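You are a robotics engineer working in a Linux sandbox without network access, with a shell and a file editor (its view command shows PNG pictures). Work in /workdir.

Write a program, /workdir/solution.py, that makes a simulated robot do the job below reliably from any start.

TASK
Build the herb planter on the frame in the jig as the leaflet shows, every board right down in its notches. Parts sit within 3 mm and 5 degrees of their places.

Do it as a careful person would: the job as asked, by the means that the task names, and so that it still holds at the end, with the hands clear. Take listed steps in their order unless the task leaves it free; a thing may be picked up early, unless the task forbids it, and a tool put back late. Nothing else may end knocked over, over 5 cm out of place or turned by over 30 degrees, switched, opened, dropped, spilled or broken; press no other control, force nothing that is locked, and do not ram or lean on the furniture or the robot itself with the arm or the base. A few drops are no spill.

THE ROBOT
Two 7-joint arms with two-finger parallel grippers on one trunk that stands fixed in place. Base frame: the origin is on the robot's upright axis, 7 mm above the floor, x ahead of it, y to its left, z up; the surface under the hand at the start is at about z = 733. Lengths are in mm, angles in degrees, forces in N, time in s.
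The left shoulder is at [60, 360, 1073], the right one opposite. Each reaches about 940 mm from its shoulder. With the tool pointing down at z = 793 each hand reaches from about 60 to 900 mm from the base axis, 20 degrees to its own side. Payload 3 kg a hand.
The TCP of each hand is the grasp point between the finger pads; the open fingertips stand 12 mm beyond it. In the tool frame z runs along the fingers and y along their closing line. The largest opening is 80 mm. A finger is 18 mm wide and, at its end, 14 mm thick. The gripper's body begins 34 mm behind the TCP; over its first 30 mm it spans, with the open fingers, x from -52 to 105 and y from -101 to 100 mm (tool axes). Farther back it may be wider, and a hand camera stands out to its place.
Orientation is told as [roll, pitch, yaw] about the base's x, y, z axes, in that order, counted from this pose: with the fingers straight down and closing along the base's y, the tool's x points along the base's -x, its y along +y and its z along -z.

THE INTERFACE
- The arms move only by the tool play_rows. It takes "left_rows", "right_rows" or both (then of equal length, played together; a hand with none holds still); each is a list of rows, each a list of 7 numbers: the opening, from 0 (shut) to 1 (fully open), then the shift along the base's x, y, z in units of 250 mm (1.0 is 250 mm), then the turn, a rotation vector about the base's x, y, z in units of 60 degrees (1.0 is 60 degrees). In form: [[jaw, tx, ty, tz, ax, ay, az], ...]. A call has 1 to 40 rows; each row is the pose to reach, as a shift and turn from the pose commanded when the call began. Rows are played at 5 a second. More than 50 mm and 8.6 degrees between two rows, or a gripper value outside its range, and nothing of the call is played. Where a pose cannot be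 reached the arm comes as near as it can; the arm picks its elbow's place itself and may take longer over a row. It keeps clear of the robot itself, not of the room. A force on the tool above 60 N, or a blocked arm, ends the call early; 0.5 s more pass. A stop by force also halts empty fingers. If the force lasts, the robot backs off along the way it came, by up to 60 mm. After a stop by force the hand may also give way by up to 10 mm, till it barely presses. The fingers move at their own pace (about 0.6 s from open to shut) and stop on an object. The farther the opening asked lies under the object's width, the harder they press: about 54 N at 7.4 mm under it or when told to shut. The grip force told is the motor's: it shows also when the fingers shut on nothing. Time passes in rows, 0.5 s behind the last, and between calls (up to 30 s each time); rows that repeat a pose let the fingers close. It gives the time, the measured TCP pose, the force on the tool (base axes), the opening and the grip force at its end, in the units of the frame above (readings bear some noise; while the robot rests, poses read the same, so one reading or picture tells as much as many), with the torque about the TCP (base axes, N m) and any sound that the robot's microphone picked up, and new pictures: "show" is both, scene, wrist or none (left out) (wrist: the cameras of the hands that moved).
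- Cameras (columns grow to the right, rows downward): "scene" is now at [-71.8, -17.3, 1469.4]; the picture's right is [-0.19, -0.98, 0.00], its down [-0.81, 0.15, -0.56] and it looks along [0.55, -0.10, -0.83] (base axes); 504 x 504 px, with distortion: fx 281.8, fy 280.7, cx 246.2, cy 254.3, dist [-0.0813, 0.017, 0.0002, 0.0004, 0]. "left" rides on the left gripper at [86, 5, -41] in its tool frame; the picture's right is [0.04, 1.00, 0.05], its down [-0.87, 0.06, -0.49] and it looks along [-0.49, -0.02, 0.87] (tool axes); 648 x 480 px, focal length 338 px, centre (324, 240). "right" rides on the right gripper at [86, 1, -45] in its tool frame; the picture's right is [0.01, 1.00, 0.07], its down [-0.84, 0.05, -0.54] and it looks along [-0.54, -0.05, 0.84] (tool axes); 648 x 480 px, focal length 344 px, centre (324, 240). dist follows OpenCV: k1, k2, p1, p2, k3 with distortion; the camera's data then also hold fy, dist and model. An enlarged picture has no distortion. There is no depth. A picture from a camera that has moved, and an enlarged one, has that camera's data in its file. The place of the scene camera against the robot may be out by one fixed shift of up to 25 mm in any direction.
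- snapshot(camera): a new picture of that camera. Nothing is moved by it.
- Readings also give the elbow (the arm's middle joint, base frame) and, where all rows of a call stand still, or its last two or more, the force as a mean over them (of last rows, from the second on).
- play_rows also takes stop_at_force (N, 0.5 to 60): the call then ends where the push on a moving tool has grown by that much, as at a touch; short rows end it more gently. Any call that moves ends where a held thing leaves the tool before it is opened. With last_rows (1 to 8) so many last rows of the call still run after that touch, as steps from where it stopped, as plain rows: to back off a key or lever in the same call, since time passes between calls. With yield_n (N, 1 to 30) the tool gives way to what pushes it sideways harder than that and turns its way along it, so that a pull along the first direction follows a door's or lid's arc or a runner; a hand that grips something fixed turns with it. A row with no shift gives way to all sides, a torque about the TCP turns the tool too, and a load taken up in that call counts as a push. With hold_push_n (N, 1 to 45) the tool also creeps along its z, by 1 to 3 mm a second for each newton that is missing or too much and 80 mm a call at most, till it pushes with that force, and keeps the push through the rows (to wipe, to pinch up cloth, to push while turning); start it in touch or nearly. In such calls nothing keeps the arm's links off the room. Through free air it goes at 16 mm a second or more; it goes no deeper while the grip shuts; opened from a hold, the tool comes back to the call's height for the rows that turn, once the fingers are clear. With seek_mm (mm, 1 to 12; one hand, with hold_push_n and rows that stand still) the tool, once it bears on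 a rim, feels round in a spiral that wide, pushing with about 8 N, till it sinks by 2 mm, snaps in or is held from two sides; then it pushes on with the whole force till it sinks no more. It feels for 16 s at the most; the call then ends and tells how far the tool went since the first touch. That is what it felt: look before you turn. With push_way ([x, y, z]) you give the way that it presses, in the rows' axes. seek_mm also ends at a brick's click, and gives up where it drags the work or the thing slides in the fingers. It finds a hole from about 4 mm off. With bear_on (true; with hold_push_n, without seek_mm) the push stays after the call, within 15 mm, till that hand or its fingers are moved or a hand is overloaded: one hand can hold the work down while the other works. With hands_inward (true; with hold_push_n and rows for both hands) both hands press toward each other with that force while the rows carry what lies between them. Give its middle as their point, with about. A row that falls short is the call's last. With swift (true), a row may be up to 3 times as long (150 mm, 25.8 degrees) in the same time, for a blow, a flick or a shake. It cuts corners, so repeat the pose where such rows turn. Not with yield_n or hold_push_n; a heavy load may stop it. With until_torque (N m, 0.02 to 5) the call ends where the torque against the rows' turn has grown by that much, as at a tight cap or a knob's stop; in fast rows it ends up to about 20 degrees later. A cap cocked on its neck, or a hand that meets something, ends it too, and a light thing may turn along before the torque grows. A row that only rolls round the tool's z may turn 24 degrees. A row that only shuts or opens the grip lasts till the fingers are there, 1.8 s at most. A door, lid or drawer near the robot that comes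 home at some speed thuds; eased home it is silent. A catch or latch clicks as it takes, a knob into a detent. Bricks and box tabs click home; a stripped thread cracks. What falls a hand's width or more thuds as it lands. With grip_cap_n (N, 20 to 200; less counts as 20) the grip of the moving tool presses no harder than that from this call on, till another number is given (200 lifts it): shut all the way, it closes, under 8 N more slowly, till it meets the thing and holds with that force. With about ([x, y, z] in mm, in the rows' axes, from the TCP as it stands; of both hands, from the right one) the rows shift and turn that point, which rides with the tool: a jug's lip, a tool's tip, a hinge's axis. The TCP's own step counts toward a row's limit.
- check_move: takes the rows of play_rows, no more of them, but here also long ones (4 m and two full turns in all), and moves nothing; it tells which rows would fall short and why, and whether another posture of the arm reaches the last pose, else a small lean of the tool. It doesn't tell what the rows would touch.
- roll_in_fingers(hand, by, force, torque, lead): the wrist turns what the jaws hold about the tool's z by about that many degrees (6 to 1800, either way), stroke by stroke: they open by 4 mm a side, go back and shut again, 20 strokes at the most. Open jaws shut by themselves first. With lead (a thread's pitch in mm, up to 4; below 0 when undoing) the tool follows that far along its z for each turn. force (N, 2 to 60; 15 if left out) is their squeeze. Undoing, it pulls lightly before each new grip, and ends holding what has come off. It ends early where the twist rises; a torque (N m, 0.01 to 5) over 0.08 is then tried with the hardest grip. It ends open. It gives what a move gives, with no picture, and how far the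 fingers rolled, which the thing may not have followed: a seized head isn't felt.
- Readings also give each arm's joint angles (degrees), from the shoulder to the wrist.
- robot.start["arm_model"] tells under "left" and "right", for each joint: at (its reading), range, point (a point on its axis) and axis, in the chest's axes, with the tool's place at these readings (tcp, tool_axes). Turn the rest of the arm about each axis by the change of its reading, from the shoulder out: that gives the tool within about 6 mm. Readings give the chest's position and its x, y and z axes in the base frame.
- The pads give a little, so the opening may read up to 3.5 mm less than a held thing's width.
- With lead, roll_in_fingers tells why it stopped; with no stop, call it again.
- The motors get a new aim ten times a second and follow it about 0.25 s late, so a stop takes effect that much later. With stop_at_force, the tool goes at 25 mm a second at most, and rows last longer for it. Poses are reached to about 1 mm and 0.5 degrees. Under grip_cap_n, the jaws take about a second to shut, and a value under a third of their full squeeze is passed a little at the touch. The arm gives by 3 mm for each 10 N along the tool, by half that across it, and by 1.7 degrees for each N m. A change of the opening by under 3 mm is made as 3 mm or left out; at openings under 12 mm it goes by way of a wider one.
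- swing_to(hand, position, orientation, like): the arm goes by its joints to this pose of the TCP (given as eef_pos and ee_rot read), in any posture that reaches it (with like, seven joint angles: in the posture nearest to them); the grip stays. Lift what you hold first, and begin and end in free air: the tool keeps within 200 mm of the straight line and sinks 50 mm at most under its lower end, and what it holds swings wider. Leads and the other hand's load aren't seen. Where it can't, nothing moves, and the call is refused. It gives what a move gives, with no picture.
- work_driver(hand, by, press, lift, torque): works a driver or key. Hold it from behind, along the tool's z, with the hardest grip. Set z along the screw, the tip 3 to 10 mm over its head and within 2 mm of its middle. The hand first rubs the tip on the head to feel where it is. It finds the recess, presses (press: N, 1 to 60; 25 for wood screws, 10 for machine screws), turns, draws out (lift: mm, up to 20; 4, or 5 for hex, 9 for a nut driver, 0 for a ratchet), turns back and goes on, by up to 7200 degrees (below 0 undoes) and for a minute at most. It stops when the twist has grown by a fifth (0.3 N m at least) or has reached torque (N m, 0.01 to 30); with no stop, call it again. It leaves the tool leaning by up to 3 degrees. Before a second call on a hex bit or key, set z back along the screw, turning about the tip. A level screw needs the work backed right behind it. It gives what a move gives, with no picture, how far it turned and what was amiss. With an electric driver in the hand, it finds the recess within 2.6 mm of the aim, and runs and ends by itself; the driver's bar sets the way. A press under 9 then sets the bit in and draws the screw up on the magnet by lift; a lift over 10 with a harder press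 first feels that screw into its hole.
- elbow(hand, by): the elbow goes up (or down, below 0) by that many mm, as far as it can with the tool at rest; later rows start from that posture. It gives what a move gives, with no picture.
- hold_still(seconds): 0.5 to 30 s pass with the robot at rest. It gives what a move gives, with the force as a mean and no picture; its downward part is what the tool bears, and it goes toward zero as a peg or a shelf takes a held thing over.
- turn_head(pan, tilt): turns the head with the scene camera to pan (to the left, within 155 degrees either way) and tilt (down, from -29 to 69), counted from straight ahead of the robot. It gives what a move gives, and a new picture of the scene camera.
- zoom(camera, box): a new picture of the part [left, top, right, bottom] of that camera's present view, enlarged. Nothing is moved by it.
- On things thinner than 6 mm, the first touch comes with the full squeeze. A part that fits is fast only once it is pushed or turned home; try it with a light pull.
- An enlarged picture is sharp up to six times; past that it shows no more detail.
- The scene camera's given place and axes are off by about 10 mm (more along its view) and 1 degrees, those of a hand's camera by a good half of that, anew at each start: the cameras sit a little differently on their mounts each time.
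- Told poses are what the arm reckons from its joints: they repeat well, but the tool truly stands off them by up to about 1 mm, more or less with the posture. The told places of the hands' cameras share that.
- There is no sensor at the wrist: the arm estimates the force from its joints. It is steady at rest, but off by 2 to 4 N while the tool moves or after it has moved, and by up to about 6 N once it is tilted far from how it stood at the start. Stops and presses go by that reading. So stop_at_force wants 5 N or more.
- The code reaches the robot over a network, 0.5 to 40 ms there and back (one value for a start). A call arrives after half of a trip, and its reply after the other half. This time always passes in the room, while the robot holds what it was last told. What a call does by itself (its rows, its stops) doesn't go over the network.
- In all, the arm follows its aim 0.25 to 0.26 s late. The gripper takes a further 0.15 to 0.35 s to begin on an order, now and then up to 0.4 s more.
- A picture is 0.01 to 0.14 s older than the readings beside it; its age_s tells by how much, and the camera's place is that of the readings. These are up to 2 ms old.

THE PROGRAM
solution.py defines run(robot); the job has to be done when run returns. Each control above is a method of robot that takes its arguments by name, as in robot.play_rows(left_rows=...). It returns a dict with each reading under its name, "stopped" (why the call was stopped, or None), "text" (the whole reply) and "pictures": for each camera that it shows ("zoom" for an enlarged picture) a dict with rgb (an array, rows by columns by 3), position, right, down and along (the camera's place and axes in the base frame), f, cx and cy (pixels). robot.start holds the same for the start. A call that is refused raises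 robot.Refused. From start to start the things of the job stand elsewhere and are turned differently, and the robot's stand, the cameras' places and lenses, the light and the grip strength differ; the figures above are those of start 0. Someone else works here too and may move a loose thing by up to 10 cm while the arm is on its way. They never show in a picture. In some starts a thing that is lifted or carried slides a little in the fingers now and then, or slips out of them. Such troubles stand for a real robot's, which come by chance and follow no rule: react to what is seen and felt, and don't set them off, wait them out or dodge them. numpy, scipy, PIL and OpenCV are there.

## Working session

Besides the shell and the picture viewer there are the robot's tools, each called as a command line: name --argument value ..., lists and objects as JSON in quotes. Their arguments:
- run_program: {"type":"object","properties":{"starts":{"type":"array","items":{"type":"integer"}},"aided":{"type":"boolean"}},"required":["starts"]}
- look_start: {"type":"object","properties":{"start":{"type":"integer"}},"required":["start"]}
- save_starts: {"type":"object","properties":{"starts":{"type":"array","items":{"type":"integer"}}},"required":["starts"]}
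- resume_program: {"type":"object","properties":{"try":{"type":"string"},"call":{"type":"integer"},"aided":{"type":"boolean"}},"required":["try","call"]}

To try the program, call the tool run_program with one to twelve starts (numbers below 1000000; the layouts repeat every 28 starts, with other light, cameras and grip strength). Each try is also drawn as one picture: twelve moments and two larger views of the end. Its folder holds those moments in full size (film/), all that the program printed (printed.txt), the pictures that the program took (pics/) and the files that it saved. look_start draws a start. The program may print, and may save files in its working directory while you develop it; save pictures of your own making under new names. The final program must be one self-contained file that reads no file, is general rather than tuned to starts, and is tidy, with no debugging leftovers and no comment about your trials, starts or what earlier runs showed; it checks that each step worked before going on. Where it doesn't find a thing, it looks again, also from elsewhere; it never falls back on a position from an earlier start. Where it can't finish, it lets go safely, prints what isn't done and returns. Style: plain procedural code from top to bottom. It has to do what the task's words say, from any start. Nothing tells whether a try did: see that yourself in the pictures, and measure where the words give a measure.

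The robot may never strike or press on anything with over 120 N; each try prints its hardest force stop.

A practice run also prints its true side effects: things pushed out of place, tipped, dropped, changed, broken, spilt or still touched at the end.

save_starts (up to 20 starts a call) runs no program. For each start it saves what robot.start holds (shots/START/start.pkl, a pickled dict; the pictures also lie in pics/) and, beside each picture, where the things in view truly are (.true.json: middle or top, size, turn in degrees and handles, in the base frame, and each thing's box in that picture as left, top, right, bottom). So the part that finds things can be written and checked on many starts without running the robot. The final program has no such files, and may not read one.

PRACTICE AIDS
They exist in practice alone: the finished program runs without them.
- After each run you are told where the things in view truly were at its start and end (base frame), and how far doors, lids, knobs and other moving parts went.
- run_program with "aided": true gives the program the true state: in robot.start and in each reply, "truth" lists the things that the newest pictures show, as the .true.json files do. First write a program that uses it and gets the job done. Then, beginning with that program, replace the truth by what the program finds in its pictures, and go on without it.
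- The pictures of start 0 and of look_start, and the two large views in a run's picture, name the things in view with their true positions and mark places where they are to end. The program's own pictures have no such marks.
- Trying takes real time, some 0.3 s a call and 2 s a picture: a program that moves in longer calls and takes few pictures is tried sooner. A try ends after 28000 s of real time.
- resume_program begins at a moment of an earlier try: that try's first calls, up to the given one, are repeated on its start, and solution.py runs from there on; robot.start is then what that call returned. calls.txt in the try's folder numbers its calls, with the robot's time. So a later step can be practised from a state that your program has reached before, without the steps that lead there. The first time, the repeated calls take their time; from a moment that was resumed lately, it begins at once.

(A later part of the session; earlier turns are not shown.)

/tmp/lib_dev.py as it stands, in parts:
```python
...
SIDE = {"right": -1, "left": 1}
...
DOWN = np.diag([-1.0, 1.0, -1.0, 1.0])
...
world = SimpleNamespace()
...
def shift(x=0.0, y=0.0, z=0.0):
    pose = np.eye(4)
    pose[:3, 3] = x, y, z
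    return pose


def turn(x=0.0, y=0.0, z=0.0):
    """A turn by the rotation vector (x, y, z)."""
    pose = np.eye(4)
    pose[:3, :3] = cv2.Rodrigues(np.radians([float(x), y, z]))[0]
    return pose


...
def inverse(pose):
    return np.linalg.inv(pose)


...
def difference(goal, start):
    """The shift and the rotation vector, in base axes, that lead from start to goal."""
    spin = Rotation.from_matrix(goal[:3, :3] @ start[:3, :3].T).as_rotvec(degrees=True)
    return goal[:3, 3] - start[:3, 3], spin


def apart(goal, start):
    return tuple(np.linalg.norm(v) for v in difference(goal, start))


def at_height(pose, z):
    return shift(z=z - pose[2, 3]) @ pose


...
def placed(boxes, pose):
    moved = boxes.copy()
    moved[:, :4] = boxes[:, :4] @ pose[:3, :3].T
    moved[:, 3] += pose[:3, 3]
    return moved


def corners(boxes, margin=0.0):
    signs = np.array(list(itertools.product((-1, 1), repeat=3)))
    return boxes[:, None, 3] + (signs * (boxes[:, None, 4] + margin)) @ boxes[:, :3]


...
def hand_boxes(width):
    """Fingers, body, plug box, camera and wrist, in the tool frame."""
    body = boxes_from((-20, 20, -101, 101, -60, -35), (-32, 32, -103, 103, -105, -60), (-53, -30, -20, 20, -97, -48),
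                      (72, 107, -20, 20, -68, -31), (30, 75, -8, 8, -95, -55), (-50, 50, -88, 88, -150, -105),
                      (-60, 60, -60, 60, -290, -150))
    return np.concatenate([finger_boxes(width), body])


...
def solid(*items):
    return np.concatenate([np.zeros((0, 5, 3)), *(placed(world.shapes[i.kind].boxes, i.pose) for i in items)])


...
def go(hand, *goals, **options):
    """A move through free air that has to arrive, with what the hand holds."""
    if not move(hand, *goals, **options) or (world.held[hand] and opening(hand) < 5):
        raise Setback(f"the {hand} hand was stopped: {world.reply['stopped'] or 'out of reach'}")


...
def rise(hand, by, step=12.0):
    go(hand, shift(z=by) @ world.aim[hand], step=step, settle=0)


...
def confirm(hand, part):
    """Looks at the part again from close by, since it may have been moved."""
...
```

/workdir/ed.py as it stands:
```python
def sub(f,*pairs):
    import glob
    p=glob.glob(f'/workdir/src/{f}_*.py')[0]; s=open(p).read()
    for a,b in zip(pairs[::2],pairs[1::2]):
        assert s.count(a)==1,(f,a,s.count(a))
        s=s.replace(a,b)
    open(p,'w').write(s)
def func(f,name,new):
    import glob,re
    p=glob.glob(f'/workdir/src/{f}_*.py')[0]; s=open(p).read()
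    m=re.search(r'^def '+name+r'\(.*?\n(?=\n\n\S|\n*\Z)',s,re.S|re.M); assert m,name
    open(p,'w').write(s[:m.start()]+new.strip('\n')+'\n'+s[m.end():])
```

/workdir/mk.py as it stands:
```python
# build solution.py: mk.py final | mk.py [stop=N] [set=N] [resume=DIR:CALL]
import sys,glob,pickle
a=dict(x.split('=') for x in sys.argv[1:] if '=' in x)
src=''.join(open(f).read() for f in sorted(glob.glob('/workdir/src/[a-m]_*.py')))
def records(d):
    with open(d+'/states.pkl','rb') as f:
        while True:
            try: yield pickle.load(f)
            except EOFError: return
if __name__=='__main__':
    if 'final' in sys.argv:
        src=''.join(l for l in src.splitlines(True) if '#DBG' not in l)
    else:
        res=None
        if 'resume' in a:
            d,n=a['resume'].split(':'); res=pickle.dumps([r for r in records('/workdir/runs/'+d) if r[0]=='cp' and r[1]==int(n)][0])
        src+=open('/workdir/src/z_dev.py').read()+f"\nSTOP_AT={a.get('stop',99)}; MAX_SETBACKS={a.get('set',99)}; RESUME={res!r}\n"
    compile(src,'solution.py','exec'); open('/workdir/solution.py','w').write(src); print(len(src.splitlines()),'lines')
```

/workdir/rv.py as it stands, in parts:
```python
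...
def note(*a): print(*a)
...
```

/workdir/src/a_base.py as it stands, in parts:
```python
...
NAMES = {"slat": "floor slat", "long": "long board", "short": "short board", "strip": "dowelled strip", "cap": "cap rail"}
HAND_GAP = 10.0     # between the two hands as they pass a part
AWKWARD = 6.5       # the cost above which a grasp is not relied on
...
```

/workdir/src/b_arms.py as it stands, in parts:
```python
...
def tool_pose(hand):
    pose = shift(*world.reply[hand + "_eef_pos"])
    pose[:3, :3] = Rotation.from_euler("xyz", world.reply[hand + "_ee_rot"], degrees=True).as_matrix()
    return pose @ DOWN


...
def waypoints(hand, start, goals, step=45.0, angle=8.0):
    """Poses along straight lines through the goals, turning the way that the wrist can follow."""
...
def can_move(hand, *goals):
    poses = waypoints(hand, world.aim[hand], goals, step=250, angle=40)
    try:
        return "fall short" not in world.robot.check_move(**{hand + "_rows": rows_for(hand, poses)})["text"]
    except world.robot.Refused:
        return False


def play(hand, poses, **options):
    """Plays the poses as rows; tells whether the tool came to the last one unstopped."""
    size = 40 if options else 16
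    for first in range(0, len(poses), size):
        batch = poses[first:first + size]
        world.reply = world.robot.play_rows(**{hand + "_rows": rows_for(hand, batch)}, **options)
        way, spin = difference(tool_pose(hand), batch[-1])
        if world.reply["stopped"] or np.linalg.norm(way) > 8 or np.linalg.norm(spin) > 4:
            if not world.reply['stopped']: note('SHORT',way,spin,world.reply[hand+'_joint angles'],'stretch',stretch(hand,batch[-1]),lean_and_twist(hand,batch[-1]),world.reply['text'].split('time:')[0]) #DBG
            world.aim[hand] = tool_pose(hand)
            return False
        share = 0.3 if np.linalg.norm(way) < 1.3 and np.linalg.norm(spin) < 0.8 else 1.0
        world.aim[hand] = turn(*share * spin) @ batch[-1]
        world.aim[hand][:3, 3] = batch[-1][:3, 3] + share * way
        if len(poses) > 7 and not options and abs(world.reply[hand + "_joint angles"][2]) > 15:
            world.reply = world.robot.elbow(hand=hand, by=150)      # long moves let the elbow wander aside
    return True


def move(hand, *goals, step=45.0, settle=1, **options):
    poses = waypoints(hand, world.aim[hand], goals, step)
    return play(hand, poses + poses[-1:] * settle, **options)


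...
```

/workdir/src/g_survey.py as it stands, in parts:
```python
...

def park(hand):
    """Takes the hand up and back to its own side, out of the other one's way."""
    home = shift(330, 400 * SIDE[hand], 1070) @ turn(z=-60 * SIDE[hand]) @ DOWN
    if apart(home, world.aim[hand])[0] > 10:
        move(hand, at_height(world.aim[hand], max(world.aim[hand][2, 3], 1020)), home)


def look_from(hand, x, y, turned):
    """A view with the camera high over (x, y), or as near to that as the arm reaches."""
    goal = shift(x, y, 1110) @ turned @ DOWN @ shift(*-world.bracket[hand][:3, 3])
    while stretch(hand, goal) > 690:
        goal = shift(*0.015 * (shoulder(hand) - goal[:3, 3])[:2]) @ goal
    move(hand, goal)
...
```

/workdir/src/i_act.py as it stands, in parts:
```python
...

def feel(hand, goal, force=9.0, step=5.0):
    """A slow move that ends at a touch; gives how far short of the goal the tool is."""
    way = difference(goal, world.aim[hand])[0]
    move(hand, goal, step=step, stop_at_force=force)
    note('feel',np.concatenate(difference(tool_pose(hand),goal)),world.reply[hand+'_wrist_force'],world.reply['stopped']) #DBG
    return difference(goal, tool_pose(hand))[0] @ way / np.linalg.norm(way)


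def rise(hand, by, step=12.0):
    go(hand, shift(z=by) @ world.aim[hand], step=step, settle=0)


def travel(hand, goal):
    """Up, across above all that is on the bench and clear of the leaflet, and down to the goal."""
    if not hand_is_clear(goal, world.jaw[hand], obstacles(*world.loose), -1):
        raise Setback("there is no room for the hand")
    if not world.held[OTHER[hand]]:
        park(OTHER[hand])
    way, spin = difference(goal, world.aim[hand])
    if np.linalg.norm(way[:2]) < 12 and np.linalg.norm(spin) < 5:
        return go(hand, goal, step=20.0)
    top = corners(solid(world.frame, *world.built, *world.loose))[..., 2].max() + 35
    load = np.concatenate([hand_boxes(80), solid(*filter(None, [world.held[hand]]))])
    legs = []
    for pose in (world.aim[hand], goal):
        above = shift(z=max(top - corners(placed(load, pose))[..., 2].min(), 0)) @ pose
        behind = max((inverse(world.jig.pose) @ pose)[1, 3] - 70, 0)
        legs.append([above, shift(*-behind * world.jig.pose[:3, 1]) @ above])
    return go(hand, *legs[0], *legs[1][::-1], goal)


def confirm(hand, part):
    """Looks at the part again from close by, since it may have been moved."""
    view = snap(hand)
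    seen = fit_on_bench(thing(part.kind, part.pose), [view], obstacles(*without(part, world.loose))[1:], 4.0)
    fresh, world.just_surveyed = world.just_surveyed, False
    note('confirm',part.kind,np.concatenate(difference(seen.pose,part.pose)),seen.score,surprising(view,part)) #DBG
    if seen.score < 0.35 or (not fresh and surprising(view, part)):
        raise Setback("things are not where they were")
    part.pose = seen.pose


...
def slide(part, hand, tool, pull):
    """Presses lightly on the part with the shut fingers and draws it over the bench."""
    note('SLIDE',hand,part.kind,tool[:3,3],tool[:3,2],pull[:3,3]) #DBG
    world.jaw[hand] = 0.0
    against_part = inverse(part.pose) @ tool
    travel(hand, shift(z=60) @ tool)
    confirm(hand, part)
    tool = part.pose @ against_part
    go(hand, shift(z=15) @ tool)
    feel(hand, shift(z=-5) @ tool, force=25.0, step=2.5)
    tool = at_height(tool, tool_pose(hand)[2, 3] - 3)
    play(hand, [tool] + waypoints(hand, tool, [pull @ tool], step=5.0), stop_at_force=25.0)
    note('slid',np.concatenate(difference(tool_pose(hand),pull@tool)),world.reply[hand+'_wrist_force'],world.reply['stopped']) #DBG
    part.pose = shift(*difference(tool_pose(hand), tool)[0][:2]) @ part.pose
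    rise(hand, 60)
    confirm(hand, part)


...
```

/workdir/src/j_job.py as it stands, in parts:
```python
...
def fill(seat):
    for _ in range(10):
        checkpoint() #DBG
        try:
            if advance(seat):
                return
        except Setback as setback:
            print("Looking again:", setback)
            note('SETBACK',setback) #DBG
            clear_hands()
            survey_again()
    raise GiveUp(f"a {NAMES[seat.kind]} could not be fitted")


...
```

```bash
cd /workdir && cat > /tmp/e2.py <<'E'
import sys; sys.path.insert(0,'/workdir')
from ed import *
sub('b','np.linalg.norm(way) > 8 or','np.linalg.norm(way) > 10 or',
'''        share = 0.3 if np.linalg.norm(way) < 1.3 and np.linalg.norm(spin) < 0.8 else 1.0
''','''        share = 0.3 if np.linalg.norm(way) < 1.3 and np.linalg.norm(spin) < 0.8 else 1.0
        if options or batch[0] is batch[-1]:
            share = 0.0     # the tool may be pressing on something, which holds it off its aim
''')
func('b','set_jaw','''
def set_jaw(hand, width):
    """Opens or shuts the fingers, easing off any downward press."""
    world.jaw[hand] = float(np.clip(width, 0, 80))
    play(hand, [at_height(world.aim[hand], max(world.aim[hand][2, 3], tool_pose(hand)[2, 3] - 0.5))] * 2)
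''')
func('g','park','''
def park(hand):
    """Takes the hand up and back to its own side, out of the other one's way, and sorts out the arm's posture."""
    place, yaw = [330.0, 400.0 * SIDE[hand], 1070.0], -60.0 * SIDE[hand]
    home, above = shift(*place) @ turn(z=yaw) @ DOWN, at_height(world.aim[hand], max(world.aim[hand][2, 3], 1020))
    if apart(home, world.aim[hand])[0] > 10:
        move(hand, *[above, home] if can_move(hand, above, home) else [above])
        if np.abs(np.subtract(world.reply[hand + "_joint angles"], PARKED_JOINTS)).max() > 50:
            note('SWING',world.reply[hand + "_joint angles"]) #DBG
            world.reply = world.robot.swing_to(hand=hand, position=place, orientation=[0, 0, yaw], like=PARKED_JOINTS)
            world.aim[hand] = tool_pose(hand)
''')
sub('a','HAND_GAP = 10.0','PARKED_JOINTS = [-8, -53, 0, 163, 0, 70, -68]\nHAND_GAP = 10.0')
func('i','feel','''
def feel(hand, goal, force=9.0, step=5.0):
    """A slow move, slowest at its end, that stops at a touch; gives how far short of the goal the tool is."""
    way = difference(goal, world.aim[hand])[0]
    way /= np.linalg.norm(way)
    near = shift(*-9 * way) @ goal
    play(hand, waypoints(hand, world.aim[hand], [near], step) + waypoints(hand, near, [goal], 2.0), stop_at_force=force)
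    note('feel',np.concatenate(difference(tool_pose(hand),goal)),world.reply[hand+'_wrist_force'],world.reply['stopped']) #DBG
    return difference(goal, tool_pose(hand))[0] @ way
''')
sub('i','''    top = corners(solid(world.frame, *world.built, *world.loose))[..., 2].max() + 35
    load = np.concatenate([hand_boxes(80), solid(*filter(None, [world.held[hand]]))])
    legs = []
    for pose in (world.aim[hand], goal):
        above = shift(z=max(top - corners(placed(load, pose))[..., 2].min(), 0)) @ pose
        behind = max((inverse(world.jig.pose) @ pose)[1, 3] - 70, 0)
        legs.append([above, shift(*-behind * world.jig.pose[:3, 1]) @ above])
    return go(hand, *legs[0], *legs[1][::-1], goal)
''','''    if not can_move(hand, *route(hand, goal)):
        note('DETOUR',world.reply[hand + "_joint angles"],goal[:3,3]) #DBG
        park(hand)
    return go(hand, *route(hand, goal))
''','''def travel(hand, goal):
    """Up, across above all that is on the bench and clear of the leaflet, and down to the goal."""
''','''def route(hand, goal):
    """Up, across above all that is on the bench and clear of the leaflet, and down to the goal."""
    top = corners(solid(world.frame, *world.built, *world.loose))[..., 2].max() + 35
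    load = np.concatenate([hand_boxes(80), solid(*filter(None, [world.held[hand]]))])
    legs = []
    for pose in (world.aim[hand], goal):
        above = shift(z=max(top - corners(placed(load, pose))[..., 2].min(), 0)) @ pose
        behind = max((inverse(world.jig.pose) @ pose)[1, 3] - 70, 0)
        legs.append([above, shift(*-behind * world.jig.pose[:3, 1]) @ above])
    return *legs[0], *legs[1][::-1], goal


def travel(hand, goal):
''','''    tool = at_height(tool, tool_pose(hand)[2, 3] - 3)''','''    tool = at_height(tool, tool_pose(hand)[2, 3] - 7)''',
'''    rise(hand, 60)
    confirm(hand, part)
''','''    rise(hand, 60)
    confirm(hand, part, 20.0)
''','def confirm(hand, part):','def confirm(hand, part, span=4.0):','[1:], 4.0)','[1:], span)',
'if seen.score < 0.35 or (not fresh','if seen.score < 0.35 + span / 100 or (not fresh')
sub('j','for _ in range(10):','for _ in range(14):')
E
python /tmp/e2.py; python mk.py set=2
```

```text
1445 lines
```

run_program --starts '[0,1,2,3,4,5,6,7,8,9]' --aided true

```text
start 0: the program ran to its end; ended at 774 s after 591 calls; force stops 0; side effects: none; picture: runs/016_start0/film.png
truly, at the start (base frame, mm): floor slat middle [843.0, -562.0, 741.0], turned -6.0 degrees; floor slat middle [803.0, -471.0, 741.0], turned -100.0 degrees; floor slat middle [589.0, -722.0, 741.0], turned -35.0 degrees; long notched board middle [516.0, -618.0, 754.0], turned 177.0 degrees; long notched board middle [658.0, 30.0, 754.0], turned -12.0 degrees; short notched board middle [639.0, -377.0, 740.0], turned -9.0 degrees; short notched board middle [600.0, -431.0, 754.0], turned -13.0 degrees; long notched board middle [668.0, 69.0, 754.0], turned -7.0 degrees; long notched board middle [622.0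, 119.0, 754.0], turned -6.0 degrees; short notched board middle [442.0, -440.0, 740.0], turned 75.0 degrees; short notched board middle [565.0, -496.0, 754.0], turned -3.0 degrees; long notched board middle [660.0, -15.0, 754.0], turned -5.0 degrees; long notched board middle [603.0, 267.0, 754.0], turned -167.0 degrees; short notched board middle [632.0, -576.0, 754.0], turned -10.0 degrees; short notched board middle [346.0, -146.0, 754.0], turned 74.0 degrees; dowelled strip middle [717.0, 173.0, 751.0], turned 163.0 degrees
truly, at the end (base frame, mm): floor slat middle [646.0, -207.0, 763.0], turned 174.0 degrees; floor slat middle [652.0, -144.0, 763.0], turned 174.0 degrees; floor slat middle [639.0, -269.0, 763.0], turned -6.0 degrees; long notched board middle [703.0, -214.0, 848.0], turned -96.0 degrees; long notched board middle [588.0, -201.0, 764.0], turned -96.0 degrees; short notched board middle [656.0, -108.0, 869.0], turned -6.0 degrees; short notched board middle [635.0, -307.0, 785.0], turned -6.0 degrees; long notched board middle [703.0, -214.0, 806.0], turned -96.0 degrees; long notched board middle [588.0, -202.0, 806.0], turned -96.0 degrees; short notched board middle [656.0, -108.0, 827.0], turned -6.0 degrees; short notched board middle [656.0, -107.0, 785.0], turned -6.0 degrees; long notched board middle [703.0, -213.0, 764.0], turned -96.0 degrees; long notched board middle [588.0, -202.0, 848.0], turned 84.0 degrees; short notched board middle [635.0, -307.0, 869.0], turned -6.0 degrees; short notched board middle [635.0, -308.0, 827.0], turned -6.0 degrees; dowelled strip middle [588.0, -201.0, 888.0], turned 84.0 degrees

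start 1: the program ran to its end; ended at 853 s after 669 calls; force stops 0; side effects: none; picture: runs/016_start1/film.png
truly, at the start (base frame, mm): floor slat middle [799.0, -443.0, 739.0], turned -6.0 degrees; floor slat middle [799.0, -589.0, 739.0], turned -146.0 degrees; floor slat middle [582.0, -744.0, 739.0], turned -50.0 degrees; long notched board middle [589.0, -32.0, 752.0], turned 6.0 degrees; long notched board middle [596.0, -578.0, 752.0], turned -171.0 degrees; short notched board middle [573.0, 129.0, 752.0], turned 177.0 degrees; short notched board middle [629.0, -413.0, 752.0], turned 9.0 degrees; long notched board middle [653.0, 173.0, 752.0], turned 178.0 degrees; long notched board middle [629.0, -361.0, 752.0], turned 177.0 degrees; short notched board middle [620.0, -463.0, 752.0], turned 7.0 degrees; short notched board middle [538.0, -520.0, 738.0], turned 1.0 degrees; long notched board middle [400.0, -398.0, 752.0], turned -107.0 degrees; long notched board middle [388.0, -170.0, 752.0], turned -166.0 degrees; short notched board middle [656.0, 13.0, 752.0], turned -170.0 degrees; short notched board middle [648.0, 88.0, 752.0], turned 174.0 degrees; dowelled strip middle [590.0, -625.0, 749.0], turned -169.0 degrees
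truly, at the end (base frame, mm): long notched board middle [604.0, -194.0, 762.0], turned 90.0 degrees; long notched board middle [605.0, -195.0, 848.0], turned -90.0 degrees; short notched board middle [664.0, -296.0, 869.0], turned 0.0 degrees; short notched board middle [664.0, -92.0, 784.0], turned 0.0 degrees; long notched board middle [723.0, -194.0, 848.0], turned 90.0 degrees; long notched board middle [723.0, -194.0, 762.0], turned -90.0 degrees; short notched board middle [665.0, -297.0, 827.0], turned 0.0 degrees; short notched board middle [664.0, -92.0, 869.0], turned 0.0 degrees; long notched board middle [605.0, -195.0, 805.0], turned -90.0 degrees; long notched board middle [723.0, -194.0, 805.0], turned -90.0 degrees; short notched board middle [664.0, -296.0, 784.0], turned 0.0 degrees; short notched board middle [664.0, -92.0, 827.0], turned 0.0 degrees; dowelled strip middle [723.0, -194.0, 888.0], turned -90.0 degrees; dowelled strip middle [605.0, -194.0, 888.0], turned -90.0 degrees; dark cap rail middle [605.0, -194.0, 899.0], turned 90.0 degrees; dark cap rail middle [723.0, -193.0, 899.0], turned -90.0 degrees

start 2: the program ran to its end; ended at 801 s after 661 calls; force stops 0; side effects: none; picture: runs/016_start2/film.png
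truly, at the start (base frame, mm): floor slat middle [804.0, -421.0, 744.0], turned -118.0 degrees; floor slat middle [909.0, -483.0, 744.0], turned 115.0 degrees; floor slat middle [807.0, -558.0, 744.0], turned 50.0 degrees; long notched board middle [709.0, -43.0, 756.0], turned -1.0 degrees; long notched board middle [729.0, 11.0, 756.0], turned -8.0 degrees; short notched board middle [674.0, -423.0, 756.0], turned 3.0 degrees; short notched board middle [643.0, -474.0, 756.0], turned 16.0 degrees; long notched board middle [470.0, -349.0, 756.0], turned 40.0 degrees; long notched board middle [691.0, 101.0, 756.0], turned 14.0 degrees; short notched board middle [661.0, -514.0, 756.0], turned 5.0 degrees; short notched board middle [651.0, -549.0, 756.0], turned 3.0 degrees; long notched board middle [559.0, -605.0, 756.0], turned 3.0 degrees; long notched board middle [699.0, 263.0, 743.0], turned -173.0 degrees; short notched board middle [742.0, 182.0, 756.0], turned 5.0 degrees; short notched board middle [755.0, -694.0, 743.0], turned 57.0 degrees; dowelled strip middle [486.0, 26.0, 753.0], turned -79.0 degrees
truly, at the end (base frame, mm): floor slat middle [691.0, -224.0, 765.0], turned -3.0 degrees; floor slat middle [690.0, -281.0, 765.0], turned -3.0 degrees; long notched board middle [746.0, -227.0, 765.0], turned -93.0 degrees; long notched board middle [640.0, -221.0, 765.0], turned -93.0 degrees; short notched board middle [689.0, -316.0, 784.0], turned -3.0 degrees; short notched board middle [698.0, -133.0, 784.0], turned -3.0 degrees; long notched board middle [746.0, -227.0, 803.0], turned 87.0 degrees; long notched board middle [640.0, -221.0, 803.0], turned -93.0 degrees; short notched board middle [688.0, -315.0, 823.0], turned -3.0 degrees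; short notched board middle [698.0, -132.0, 823.0], turned -3.0 degrees; long notched board middle [746.0, -227.0, 842.0], turned 87.0 degrees; long notched board middle [640.0, -221.0, 842.0], turned 87.0 degrees; short notched board middle [687.0, -316.0, 861.0], turned 177.0 degrees; short notched board middle [697.0, -132.0, 861.0], turned -3.0 degrees; dowelled strip middle [639.0, -221.0, 878.0], turned -93.0 degrees; dowelled strip middle [745.0, -227.0, 878.0], turned -93.0 degrees

start 3: the program ran to its end; ended at 807 s after 631 calls; force stops 0; side effects: none; picture: runs/016_start3/film.png
truly, at the start (base frame, mm): floor slat middle [903.0, -361.0, 742.0], turned 89.0 degrees; floor slat middle [845.0, -493.0, 742.0], turned 58.0 degrees; floor slat middle [665.0, -648.0, 742.0], turned -112.0 degrees; long notched board middle [649.0, -496.0, 753.0], turned -174.0 degrees; long notched board middle [768.0, 123.0, 753.0], turned -9.0 degrees; short notched board middle [608.0, -317.0, 753.0], turned 7.0 degrees; short notched board middle [631.0, -270.0, 753.0], turned -3.0 degrees; long notched board middle [524.0, -152.0, 753.0], turned 93.0 degrees; long notched board middle [665.0, 210.0, 753.0], turned -2.0 degrees; short notched board middle [548.0, -370.0, 753.0], turned 13.0 degrees; short notched board middle [774.0, -372.0, 753.0], turned 21.0 degrees; long notched board middle [614.0, 45.0, 753.0], turned -170.0 degrees; long notched board middle [584.0, 305.0, 741.0], turned 6.0 degrees; short notched board middle [557.0, -451.0, 753.0], turned 8.0 degrees; short notched board middle [654.0, 84.0, 753.0], turned -172.0 degrees; dowelled strip middle [670.0, 264.0, 751.0], turned -176.0 degrees
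truly, at the end (base frame, mm): floor slat middle [678.0, -112.0, 762.0], turned 180.0 degrees; floor slat middle [678.0, -54.0, 762.0], turned 0.0 degrees; floor slat middle [677.0, -169.0, 762.0], turned -180.0 degrees; long notched board middle [731.0, -112.0, 839.0], turned -90.0 degrees; long notched board middle [731.0, -112.0, 800.0], turned -90.0 degrees; short notched board middle [677.0, -204.0, 819.0], turned 0.0 degrees; short notched board middle [678.0, -203.0, 781.0], turned 0.0 degrees; long notched board middle [731.0, -112.0, 762.0], turned 90.0 degrees; long notched board middle [625.0, -112.0, 800.0], turned -90.0 degrees; short notched board middle [678.0, -21.0, 819.0], turned 180.0 degrees; short notched board middle [678.0, -203.0, 858.0], turned 0.0 degrees; long notched board middle [625.0, -111.0, 762.0], turned 90.0 degrees; long notched board middle [625.0, -112.0, 839.0], turned 90.0 degrees; short notched board middle [679.0, -20.0, 858.0], turned 180.0 degrees; short notched board middle [678.0, -20.0, 781.0], turned 180.0 degrees; dowelled strip middle [626.0, -111.0, 875.0], turned 90.0 degrees

start 4: the program ran to its end; ended at 1044 s after 878 calls; force stops 0; side effects: none; picture: runs/016_start4/film.png
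truly, at the start (base frame, mm): floor slat middle [858.0, -385.0, 755.0], turned 36.0 degrees; floor slat middle [777.0, -501.0, 755.0], turned -111.0 degrees; floor slat middle [860.0, -667.0, 755.0], turned -45.0 degrees; long notched board middle [761.0, 0.0, 766.0], turned -13.0 degrees; long notched board middle [599.0, -435.0, 766.0], turned -17.0 degrees; short notched board middle [486.0, -219.0, 766.0], turned 123.0 degrees; short notched board middle [645.0, -401.0, 766.0], turned -7.0 degrees; long notched board middle [785.0, 81.0, 766.0], turned -13.0 degrees; long notched board middle [757.0, 137.0, 754.0], turned 162.0 degrees; short notched board middle [769.0, 42.0, 766.0], turned -16.0 degrees; short notched board middle [612.0, -486.0, 766.0], turned -11.0 degrees; long notched board middle [825.0, 178.0, 754.0], turned 167.0 degrees; long notched board middle [911.0, 309.0, 754.0], turned 111.0 degrees; short notched board middle [628.0, -548.0, 754.0], turned -11.0 degrees; short notched board middle [692.0, -712.0, 754.0], turned 1.0 degrees; dowelled strip middle [551.0, -25.0, 764.0], turned -177.0 degrees
truly, at the end (base frame, mm): floor slat middle [717.0, -186.0, 775.0], turned 170.0 degrees; floor slat middle [706.0, -243.0, 775.0], turned 170.0 degrees; long notched board middle [769.0, -195.0, 775.0], turned -100.0 degrees; long notched board middle [664.0, -176.0, 775.0], turned 80.0 degrees; short notched board middle [733.0, -96.0, 795.0], turned 170.0 degrees; short notched board middle [700.0, -276.0, 795.0], turned -10.0 degrees; long notched board middle [769.0, -196.0, 814.0], turned 80.0 degrees; long notched board middle [769.0, -196.0, 852.0], turned -100.0 degrees; short notched board middle [701.0, -276.0, 833.0],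 turned 170.0 degrees; short notched board middle [733.0, -96.0, 833.0], turned 170.0 degrees; long notched board middle [664.0, -177.0, 852.0], turned -100.0 degrees; long notched board middle [664.0, -176.0, 814.0], turned 80.0 degrees; short notched board middle [700.0, -277.0, 872.0], turned -10.0 degrees; short notched board middle [732.0, -96.0, 872.0], turned -10.0 degrees; dowelled strip middle [769.0, -195.0, 889.0], turned -100.0 degrees; dowelled strip middle [664.0, -177.0, 889.0], turned 80.0 degrees

start 5: the program ran to its end; ended at 863 s after 638 calls; force stops 0; side effects: none; picture: runs/016_start5/film.png
truly, at the start (base frame, mm): floor slat middle [806.0, -358.0, 750.0], turned 104.0 degrees; floor slat middle [897.0, -469.0, 750.0], turned 85.0 degrees; floor slat middle [728.0, -549.0, 750.0], turned -95.0 degrees; long notched board middle [696.0, 59.0, 761.0], turned -15.0 degrees; long notched board middle [481.0, -9.0, 761.0], turned 93.0 degrees; short notched board middle [681.0, -281.0, 761.0], turned -12.0 degrees; short notched board middle [715.0, 211.0, 761.0], turned 178.0 degrees; long notched board middle [708.0, 176.0, 761.0], turned -7.0 degrees; long notched board middle [572.0, -333.0, 761.0], turned 171.0 degrees; short notched board middle [370.0, -253.0, 761.0], turned -23.0 degrees; short notched board middle [577.0, -413.0, 761.0], turned -16.0 degrees; long notched board middle [532.0, -467.0, 761.0], turned 165.0 degrees; long notched board middle [739.0, 376.0, 749.0], turned 154.0 degrees; short notched board middle [733.0, 267.0, 761.0], turned 175.0 degrees; short notched board middle [466.0, -573.0, 749.0], turned 149.0 degrees; dowelled strip middle [667.0, 127.0, 759.0], turned -23.0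 degrees
truly, at the end (base frame, mm): floor slat middle [681.0, -45.0, 771.0], turned -7.0 degrees; floor slat middle [674.0, -105.0, 771.0], turned -7.0 degrees; floor slat middle [668.0, -163.0, 771.0], turned 173.0 degrees; long notched board middle [729.0, -110.0, 771.0], turned -97.0 degrees; long notched board middle [621.0, -98.0, 771.0], turned 83.0 degrees; short notched board middle [664.0, -197.0, 790.0], turned -7.0 degrees; short notched board middle [663.0, -196.0, 830.0], turned -7.0 degrees; long notched board middle [621.0, -97.0, 810.0], turned -97.0 degrees; long notched board middle [729.0, -110.0, 810.0], turned -97.0 degrees; short notched board middle [686.0, -10.0, 830.0], turned 173.0 degrees; short notched board middle [686.0, -11.0, 790.0], turned 173.0 degrees; long notched board middle [728.0, -110.0, 850.0], turned -97.0 degrees; long notched board middle [620.0, -97.0, 850.0], turned 83.0 degrees; short notched board middle [663.0, -196.0, 869.0], turned -7.0 degrees; short notched board middle [686.0, -10.0, 869.0], turned 173.0 degrees; dowelled strip middle [728.0, -109.0, 886.0], turned 83.0 degrees

start 6: the program ran to its end; ended at 813 s after 604 calls; force stops 0; side effects: none; picture: runs/016_start6/film.png
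truly, at the start (base frame, mm): floor slat middle [828.0, -292.0, 741.0], turned -20.0 degrees; floor slat middle [666.0, -568.0, 741.0], turned -115.0 degrees; floor slat middle [757.0, -419.0, 741.0], turned 10.0 degrees; long notched board middle [636.0, -495.0, 752.0], turned 7.0 degrees; long notched board middle [705.0, 115.0, 752.0], turned -5.0 degrees; short notched board middle [589.0, -290.0, 752.0], turned -13.0 degrees; short notched board middle [372.0, -159.0, 752.0], turned 128.0 degrees; long notched board middle [590.0, -334.0, 752.0], turned -5.0 degrees; long notched board middle [665.0, 236.0, 752.0], turned -16.0 degrees; short notched board middle [603.0, -378.0, 740.0], turned -3.0 degrees; short notched board middle [585.0, -445.0, 752.0], turned -7.0 degrees; long notched board middle [721.0, 78.0, 752.0], turned 175.0 degrees; long notched board middle [631.0, 410.0, 740.0], turned 163.0 degrees; short notched board middle [729.0, 298.0, 752.0], turned 161.0 degrees; short notched board middle [480.0, -599.0, 740.0], turned -86.0 degrees; dowelled strip middle [475.0, -42.0, 750.0], turned -90.0 degrees
truly, at the end (base frame, mm): floor slat middle [649.0, -46.0, 762.0], turned -4.0 degrees; floor slat middle [640.0, -167.0, 762.0], turned 175.0 degrees; floor slat middle [645.0, -106.0, 762.0], turned -4.0 degrees; long notched board middle [701.0, -111.0, 843.0], turned 85.0 degrees; long notched board middle [700.0, -110.0, 802.0], turned 86.0 degrees; short notched board middle [637.0, -202.0, 782.0], turned -5.0 degrees; short notched board middle [653.0, -11.0, 782.0], turned -5.0 degrees; long notched board middle [589.0, -102.0, 762.0], turned 85.0 degrees; long notched board middle [589.0, -102.0, 802.0], turned -94.0 degrees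; short notched board middle [638.0, -202.0, 822.0], turned -5.0 degrees; short notched board middle [653.0, -10.0, 822.0], turned 175.0 degrees; long notched board middle [700.0, -111.0, 762.0], turned 85.0 degrees; long notched board middle [590.0, -102.0, 843.0], turned 85.0 degrees; short notched board middle [637.0, -202.0, 863.0], turned -5.0 degrees; short notched board middle [653.0, -10.0, 863.0], turned -5.0 degrees; dowelled strip middle [700.0, -110.0, 880.0], turned -95.0 degrees

start 7: the program ran to its end; ended at 911 s after 723 calls; force stops 0; side effects: none; picture: runs/016_start7/film.png
truly, at the start (base frame, mm): floor slat middle [778.0, -545.0, 757.0], turned 145.0 degrees; floor slat middle [856.0, -695.0, 757.0], turned 3.0 degrees; floor slat middle [680.0, -678.0, 757.0], turned -6.0 degrees; long notched board middle [774.0, -196.0, 769.0], turned -15.0 degrees; long notched board middle [770.0, 35.0, 769.0], turned 159.0 degrees; short notched board middle [617.0, -489.0, 769.0], turned -10.0 degrees; short notched board middle [525.0, -510.0, 769.0], turned -24.0 degrees; long notched board middle [814.0, -76.0, 756.0], turned 164.0 degrees; long notched board middle [502.0, -316.0, 769.0], turned 65.0 degrees; short notched board middle [500.0, -538.0, 769.0], turned -25.0 degrees; short notched board middle [730.0, -126.0, 769.0], turned 166.0 degrees; long notched board middle [551.0, -601.0, 769.0], turned -7.0 degrees; long notched board middle [827.0, 124.0, 756.0], turned 159.0 degrees; short notched board middle [526.0, -676.0, 756.0], turned -14.0 degrees; short notched board middle [706.0, -791.0, 756.0], turned 134.0 degrees; dowelled strip middle [501.0, -41.0, 766.0], turned -71.0 degrees
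truly, at the end (base frame, mm): floor slat middle [659.0, -385.0, 778.0], turned -15.0 degrees; floor slat middle [674.0, -325.0, 778.0], turned -15.0 degrees; long notched board middle [728.0, -340.0, 778.0], turned -105.0 degrees; long notched board middle [729.0, -339.0, 859.0], turned 75.0 degrees; short notched board middle [650.0, -419.0, 799.0], turned -15.0 degrees; short notched board middle [650.0, -419.0, 839.0], turned -14.0 degrees; long notched board middle [621.0, -311.0, 819.0], turned 75.0 degrees; long notched board middle [620.0, -312.0, 778.0], turned 75.0 degrees; short notched board middle [699.0, -232.0, 839.0], turned -15.0 degrees; short notched board middle [699.0, -232.0, 799.0], turned -15.0 degrees; long notched board middle [729.0, -339.0, 819.0], turned 75.0 degrees; long notched board middle [621.0, -311.0, 859.0], turned -105.0 degrees; short notched board middle [651.0, -418.0, 879.0], turned -15.0 degrees; short notched board middle [700.0, -232.0, 879.0], turned -15.0 degrees; dowelled strip middle [730.0, -339.0, 897.0], turned -105.0 degrees; dowelled strip middle [622.0, -311.0, 897.0], turned -105.0 degrees

start 8: the program ran to its end; ended at 764 s after 575 calls; force stops 0; side effects: none; picture: runs/016_start8/film.png
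truly, at the start (base frame, mm): floor slat middle [725.0, -349.0, 746.0], turned 2.0 degrees; floor slat middle [774.0, -433.0, 746.0], turned 14.0 degrees; floor slat middle [627.0, -672.0, 746.0], turned -162.0 degrees; long notched board middle [455.0, 68.0, 757.0], turned 105.0 degrees; long notched board middle [550.0, -359.0, 757.0], turned -2.0 degrees; short notched board middle [589.0, -277.0, 757.0], turned -18.0 degrees; short notched board middle [627.0, 27.0, 757.0], turned -19.0 degrees; long notched board middle [578.0, -504.0, 757.0], turned -174.0 degrees; long notched board middle [381.0, -185.0, 757.0], turned 103.0 degrees; short notched board middle [600.0, -407.0, 757.0], turned -12.0 degrees; short notched board middle [500.0, -443.0, 745.0], turned -8.0 degrees; long notched board middle [703.0, 236.0, 757.0], turned 2.0 degrees; long notched board middle [675.0, 296.0, 745.0], turned -6.0 degrees; short notched board middle [656.0, 143.0, 757.0], turned 180.0 degrees; short notched board middle [507.0, -585.0, 745.0], turned -162.0 degrees; dowelled strip middle [681.0, 184.0, 754.0], turned 4.0 degrees
truly, at the end (base frame, mm): floor slat middle [657.0, -76.0, 766.0], turned -6.0 degrees; floor slat middle [652.0, -134.0, 766.0], turned -6.0 degrees; floor slat middle [646.0, -191.0, 766.0], turned 174.0 degrees; long notched board middle [704.0, -140.0, 804.0], turned -96.0 degrees; long notched board middle [704.0, -139.0, 766.0], turned 84.0 degrees; short notched board middle [642.0, -225.0, 785.0], turned -6.0 degrees; short notched board middle [661.0, -43.0, 785.0], turned -6.0 degrees; long notched board middle [599.0, -129.0, 804.0], turned -96.0 degrees; long notched board middle [599.0, -129.0, 766.0], turned 84.0 degrees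; short notched board middle [642.0, -226.0, 823.0], turned -6.0 degrees; short notched board middle [642.0, -226.0, 862.0], turned -6.0 degrees; long notched board middle [704.0, -141.0, 842.0], turned 84.0 degrees; long notched board middle [599.0, -129.0, 842.0], turned -96.0 degrees; short notched board middle [661.0, -44.0, 823.0], turned -6.0 degrees; short notched board middle [661.0, -44.0, 862.0], turned 174.0 degrees; dowelled strip middle [599.0, -130.0, 878.0], turned -96.0 degrees

start 9: the program ran to its end; ended at 719 s after 564 calls; force stops 0; side effects: pl short4 is still touched; pressed on partition with the arm or base; picture: runs/016_start9/film.png
truly, at the start (base frame, mm): floor slat middle [877.0, -383.0, 743.0], turned 176.0 degrees; floor slat middle [831.0, -474.0, 743.0], turned -14.0 degrees; floor slat middle [779.0, -628.0, 743.0], turned 45.0 degrees; long notched board middle [626.0, -575.0, 754.0], turned 20.0 degrees; long notched board middle [676.0, 17.0, 754.0], turned -5.0 degrees; short notched board middle [706.0, -366.0, 754.0], turned 2.0 degrees; short notched board middle [569.0, -407.0, 754.0], turned -1.0 degrees; long notched board middle [649.0, 113.0, 754.0], turned 22.0 degrees; long notched board middle [497.0, -2.0, 754.0], turned -89.0 degrees; short notched board middle [661.0, -457.0, 754.0], turned -5.0 degrees; short notched board middle [600.0, -517.0, 742.0], turned -177.0 degrees; long notched board middle [619.0, 210.0, 754.0], turned 16.0 degrees; long notched board middle [642.0, 310.0, 742.0], turned -168.0 degrees; short notched board middle [666.0, -21.0, 754.0], turned 2.0 degrees; short notched board middle [484.0, -669.0, 742.0], turned 172.0 degrees; dowelled strip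 middle [375.0, -266.0, 752.0], turned -79.0 degrees
truly, at the end (base frame, mm): floor slat middle [660.0, -195.0, 763.0], turned 3.0 degrees; floor slat middle [662.0, -253.0, 763.0], turned 3.0 degrees; long notched board middle [607.0, -197.0, 802.0], turned 93.0 degrees; long notched board middle [713.0, -192.0, 763.0], turned -87.0 degrees; short notched board middle [664.0, -287.0, 783.0], turned 3.0 degrees; short notched board middle [664.0, -287.0, 822.0], turned 3.0 degrees; long notched board middle [714.0, -192.0, 802.0], turned -87.0 degrees; long notched board middle [606.0, -198.0, 763.0], turned -87.0 degrees; short notched board middle [655.0, -102.0, 822.0], turned 3.0 degrees; short notched board middle [459.0, 0.0, 924.0], turned -180.0 degrees; long notched board middle [713.0, -192.0, 841.0], turned -87.0 degrees; long notched board middle [606.0, -197.0, 841.0], turned 93.0 degrees; short notched board middle [656.0, -102.0, 783.0], turned -177.0 degrees; short notched board middle [484.0, -669.0, 742.0], turned 172.0 degrees; dowelled strip middle [375.0, -266.0, 752.0], turned -79.0 degrees; dowelled strip middle [770.0, 86.0, 752.0], turned 12.0 degrees
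```

```bash
cd /workdir && cat > ev.sh <<'E'
# events of a run: ev.sh 016
for d in runs/$1_start*; do echo "== $d: $(grep -c PICK $d/log.txt) picks, $(grep -c 'HAND OVER' $d/log.txt) handovers, $(grep -c SLIDE $d/log.txt) slides; $(head -c 2000 $d/printed.txt | grep -v '^ *$' | tail -1 | cut -c1-100)"; grep -E "SETBACK|STOP|SHORT|SWING|DETOUR|SOUND|Error|END|loose|passed its limit|FALLEN" $d/log.txt | sed 's/; the commanded pose.*//; s/  */ /g' | cut -c1-${2:-190}; done
E
bash ev.sh 016
```

```text
== runs/016_start0: 23 picks, 2 handovers, 1 slides; The planter is built.
 61 74.9 loose [3, 6, 6, 2, 2] [0.73 0.76 0.78]
 114 167.2 DETOUR [-14.5, 65.2, -0.6, 59.2, 3.0, 45.6, -10.3] [ 645.67 -207.25 820.45]
 130 186.5 DETOUR [2.5, 30.5, 3.8, 112.2, 0.4, 47.2, -167.7] [ 588. -722.45 824.47]
 153 214.4 DETOUR [-9.5, 25.2, 9.7, 123.1, -7.7, 32.3, 11.9] [682.36 -16.97 847.84]
 332 433.7 DETOUR [44.0, 31.5, -10.5, 119.8, 11.7, 29.7, 30.5] [454.28 -3.96 808.83]
 367 491.9 SWING [-161.3, 58.2, 156.3, 162.2, -20.9, 74.6, -48.7]
 369 497.8 DETOUR [13.6, 17.0, 13.5, 122.8, 56.1, 57.1, -21.0] [ 616.98 -103.36 907.88]
 483 638.7 DETOUR [131.7, -41.0, -102.2, 140.3, -144.2, 8.6, -16.3] [ 604.9 -102.08 950.11]
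 591 773.8 END 19
== runs/016_start1: 23 picks, 2 handovers, 2 slides; The planter is built.
 57 71.8 loose [3, 6, 6, 2, 2] [0.71 0.71 0.75]
 68 107.7 SETBACK things are not where they were
 113 160.9 loose [3, 6, 6, 2, 2] [0.74 0.74 0.74]
 252 334.0 DETOUR [21.5, 43.8, 11.8, 97.2, -21.9, 31.9, -143.0] [ 663.85 -297.1 864.98]
 459 586.3 DETOUR [151.6, -21.7, -116.6, 160.1, -14.1, -31.3, -131.0] [611.54 -92.81 951.95]
 510 653.5 SOUND ['heard: thud']
 510 653.5 STOP stopped in row 9 (left hand): the held thing left the tool
 510 653.5 SETBACK the left hand was stopped: stopped in row 9 (left hand): the held thing left the tool
 559 708.3 loose [0, 0, 0, 1, 2] [0.71 0.77 0.82]
 669 852.8 END 19
== runs/016_start2: 22 picks, 2 handovers, 3 slides; The planter is built.
 58 73.5 loose [3, 6, 6, 2, 2] [0.66 0.7 0.73]
 78 118.1 SETBACK things are not where they were
 126 172.4 loose [3, 6, 6, 2, 2] [0.71 0.72 0.73]
 231 291.7 DETOUR [14.3, 33.0, -15.5, 109.7, 12.8, 39.5, -6.1] [728.51 -43.51 850.52]
 496 602.3 DETOUR [42.4, 71.3, -3.3, 49.6, -24.1, 37.0, -127.1] [ 701.47 -316.14 940.47]
 558 679.2 DETOUR [150.4, -21.3, -114.3, 159.7, -11.5, -31.3, -132.1] [ 650.15 -130.29 939.93]
 661 801.0 END 19
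== runs/016_start3: 22 picks, 1 handovers, 2 slides; The planter is built.
 59 72.0 loose [3, 6, 6, 2, 2] [0.67 0.69 0.69]
 71 105.6 SETBACK things are not where they were
 122 165.2 loose [3, 6, 6, 2, 2] [0.68 0.69 0.71]
 135 189.4 DETOUR [3.0, 69.8, 0.2, 49.3, 22.6, 58.8, 90.2] [ 407.41 -342.67 805.47]
 166 232.9 DETOUR [5.9, 69.5, 4.0, 49.2, -5.7, 55.4, -78.5] [ 486.14 -540.26 808.37]
 333 437.1 DETOUR [14.4, 49.3, 4.3, 90.3, -16.2, 21.4, -158.5] [ 731.01 -120.96 878.8 ]
 468 606.2 DETOUR [51.0, -1.4, -49.5, 168.3, -60.0, 25.0, -30.9] [ 347.7 -391.14 838.1 ]
 479 622.0 DETOUR [-10.1, -0.7, 2.6, 167.9, 53.6, 25.0, 31.3] [ 625.13 -131.9 917.29]
 593 760.0 DETOUR [-7.2, 53.2, 14.8, 83.0, 11.6, 40.4, 95.1] [731.38 -65.32 952.88]
 631 806.7 END 19
== runs/016_start4: 27 picks, 5 handovers, 3 slides; The planter is built.
 60 71.8 loose [3, 6, 6, 2, 2] [0.7 0.74 0.74]
 150 186.7 DETOUR [-10.2, 70.0, -17.4, 52.1, 8.8, 41.5, 25.9] [ 718.76 -244.48 841.93]
 343 357.5 SETBACK things are not where they were
 392 413.5 loose [0, 4, 4, 2, 2] [0.75 0.78 0.79]
 406 434.5 DETOUR [5.4, 70.7, -1.7, 49.0, 36.3, 50.1, 99.1] [ 370.04 -353.65 820.16]
 425 462.1 DETOUR [30.6, 70.9, 6.9, 47.5, -39.6, 46.0, -110.9] [ 769.86 -186.78 893.06]
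 442 484.6 DETOUR [1.7, 29.0, 11.7, 110.4, 41.5, 36.4, 79.0] [ 435.94 -439.21 851.69]
 494 547.8 DETOUR [9.9, 31.5, -23.3, 115.1, 16.5, 47.0, -12.1] [731.67 -94.89 910.81]
 521 582.8 DETOUR [10.3, 50.9, 8.0, 88.7, -13.7, 21.1, -171.8] [428.78 7.14 944.46]
 582 664.2 DETOUR [5.5, 58.9, 10.4, 73.4, -15.3, 28.9, -171.5] [439.87 7.14 944.46]
 602 691.7 DETOUR [144.3, -20.3, -106.9, 161.4, -10.4, -30.5, -131.6] [ 449.58 -362.48 836.42]
 670 785.6 SETBACK things are not where they were
 715 837.0 loose [0, 0, 2, 2, 2] [0.81 0.82 0.83]
 762 900.2 DETOUR [147.0, -18.1, -113.1, 158.8, -20.5, -28.1, -123.3] [687.03 -86.74 950.36]
 878 1044.4 END 19
== runs/016_start5: 21 picks, 2 handovers, 4 slides; The planter is built.
 52 68.8 loose [3, 6, 6, 2, 2] [0.68 0.7 0.73]
 82 131.1 SETBACK things are not where they were
 133 190.0 loose [3, 6, 6, 2, 2] [0.74 0.74 0.75]
 145 215.9 DETOUR [18.0, 71.1, 4.4, 49.1, 29.6, 49.2, 99.8] [356.05 -8.58 815.11]
 291 402.6 DETOUR [17.4, 26.1, -23.1, 124.9, 17.6, 42.4, -3.1] [683.32 -10.14 868.54]
 307 421.9 DETOUR [20.9, 32.8, 3.2, 106.3, -11.5, 33.6, -140.9] [ 551.76 -330.48 847.03]
 359 488.6 DETOUR [12.7, 45.0, -0.2, 87.3, 2.2, 57.6, 8.9] [ 661.82 -195.99 907.94]
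 385 523.0 DETOUR [-0.6, 1.4, 19.1, 163.4, 15.6, 23.7, 26.7] [683.32 -10.13 907.93]
 401 541.9 DETOUR [24.0, 28.7, 0.0, 106.5, -7.7, 37.1, -143.5] [ 511.7 -462.16 847.03]
 449 611.8 SWING [-162.1, 57.7, 156.8, 162.1, -20.2, 74.3, -49.6]
 486 664.3 DETOUR [0.2, 46.9, 9.5, 84.7, -7.5, 58.9, 6.7] [ 661.81 -195.98 947.33]
 551 752.5 DETOUR [158.6, -67.6, -120.3, 84.7, -52.8, 82.7, 25.2] [ 725.04 -129.85 949.63]
 638 862.7 END 19
== runs/016_start6: 22 picks, 3 handovers, 1 slides; The planter is built.
 55 72.2 loose [3, 6, 6, 2, 2] [0.76 0.76 0.77]
 152 216.4 DETOUR [19.9, 45.7, 2.6, 94.7, -20.7, 21.8, -145.0] [ 697.42 -131.76 858.43]
 325 441.6 DETOUR [131.6, -42.1, -102.1, 140.1, -144.3, 9.2, -16.5] [ 587.63 -198.16 902.34]
 353 478.9 DETOUR [-12.3, 26.5, 3.0, 122.7, -2.5, 40.6, -1.0] [650.21 -10.37 901.37]
 415 564.1 SWING [-163.8, 56.9, 158.4, 162.2, -19.0, 73.9, -50.4]
 604 813.2 END 19
== runs/016_start7: 26 picks, 4 handovers, 0 slides; The planter is built.
 63 75.6 loose [3, 6, 6, 2, 2] [0.78 0.79 0.8 ]
 216 257.3 DETOUR [-141.7, -45.0, 121.1, 108.8, 42.4, 63.3, -25.8] [ 729.09 -125.27 854.56]
 227 273.4 DETOUR [7.6, 43.5, 14.1, 94.7, -25.7, 36.8, -128.7] [ 698.73 -231.59 878.38]
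 308 373.6 SWING [-163.0, 57.3, 157.5, 162.1, -19.5, 74.0, -50.0]
 416 502.9 DETOUR [8.2, 62.7, 13.0, 66.3, -15.9, 32.4, -177.2] [438.77 6.91 946.2 ]
 436 531.9 DETOUR [146.9, -16.5, -111.3, 161.3, -18.1, -31.2, -123.5] [ 444.92 -367.38 840.73]
 488 600.4 DETOUR [146.1, -18.0, -112.2, 159.6, -20.2, -29.0, -123.7] [441.83 -79.37 841.03]
 505 628.0 SETBACK things are not where they were
 550 677.5 loose [0, 0, 2, 2, 2] [0.82 0.83 0.84]
 597 747.1 DETOUR [146.1, -17.6, -112.2, 159.4, -21.2, -28.8, -122.5] [ 650.69 -219.03 960.34]
 723 910.9 END 19
== runs/016_start8: 22 picks, 3 handovers, 1 slides; The planter is built.
 56 73.0 loose [3, 6, 6, 2, 2] [0.76 0.81 0.81]
 295 385.4 DETOUR [14.2, 39.3, 5.8, 98.9, -1.0, 51.3, 19.3] [659.73 -43.64 901.5 ]
 310 403.6 DETOUR [24.4, 31.9, 4.0, 101.9, -7.7, 38.5, -152.7] [683.06 235.27 842.74]
 355 468.4 SWING [-161.2, 58.0, 156.0, 161.9, -20.9, 74.7, -48.9]
 405 539.6 DETOUR [131.6, -41.0, -102.1, 139.6, -142.3, 7.6, -18.4] [ 595.3 -220.29 940.9 ]
 575 764.4 END 19
== runs/016_start9: 19 picks, 4 handovers, 1 slides; CRASH
 57 71.1 loose [3, 6, 6, 2, 2] [0.57 0.59 0.59]
 259 329.8 DETOUR [-33.1, 31.8, -10.5, 119.7, 11.4, 29.3, -54.9] [667.85 121.07 839.87]
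 341 427.0 DETOUR [22.1, 30.6, -7.5, 100.6, 6.9, 59.1, 8.8] [638.51 215.4 839.88]
 436 552.9 STOP stopped in row 2 (left hand): the arm was blocked (forearm on something outside)
 436 552.9 SETBACK the left hand was stopped: stopped in row 2 (left hand): the arm was blocked (forearm on something outside)
 491 617.9 loose [0, 0, 2, 2, 2] [0.59 0.74 0.75]
 501 636.8 STOP stopped in row 1 (left hand): the arm was blocked (forearm on something outside)
 501 636.8 SETBACK the left hand was stopped: stopped in row 1 (left hand): the arm was blocked (forearm on something outside)
 551 697.5 loose [0, 0, 2, 2, 2] [0.6 0.76 0.76]
 561 716.9 STOP stopped in row 2 (left hand): the arm was blocked (forearm on something outside)
 561 716.9 SETBACK the left hand was stopped: stopped in row 2 (left hand): the arm was blocked (forearm on something outside)
 564 718.5 STOP stopped in row 2 (left hand): the arm was blocked (forearm on something outside)
 564 718.5 END 13
```

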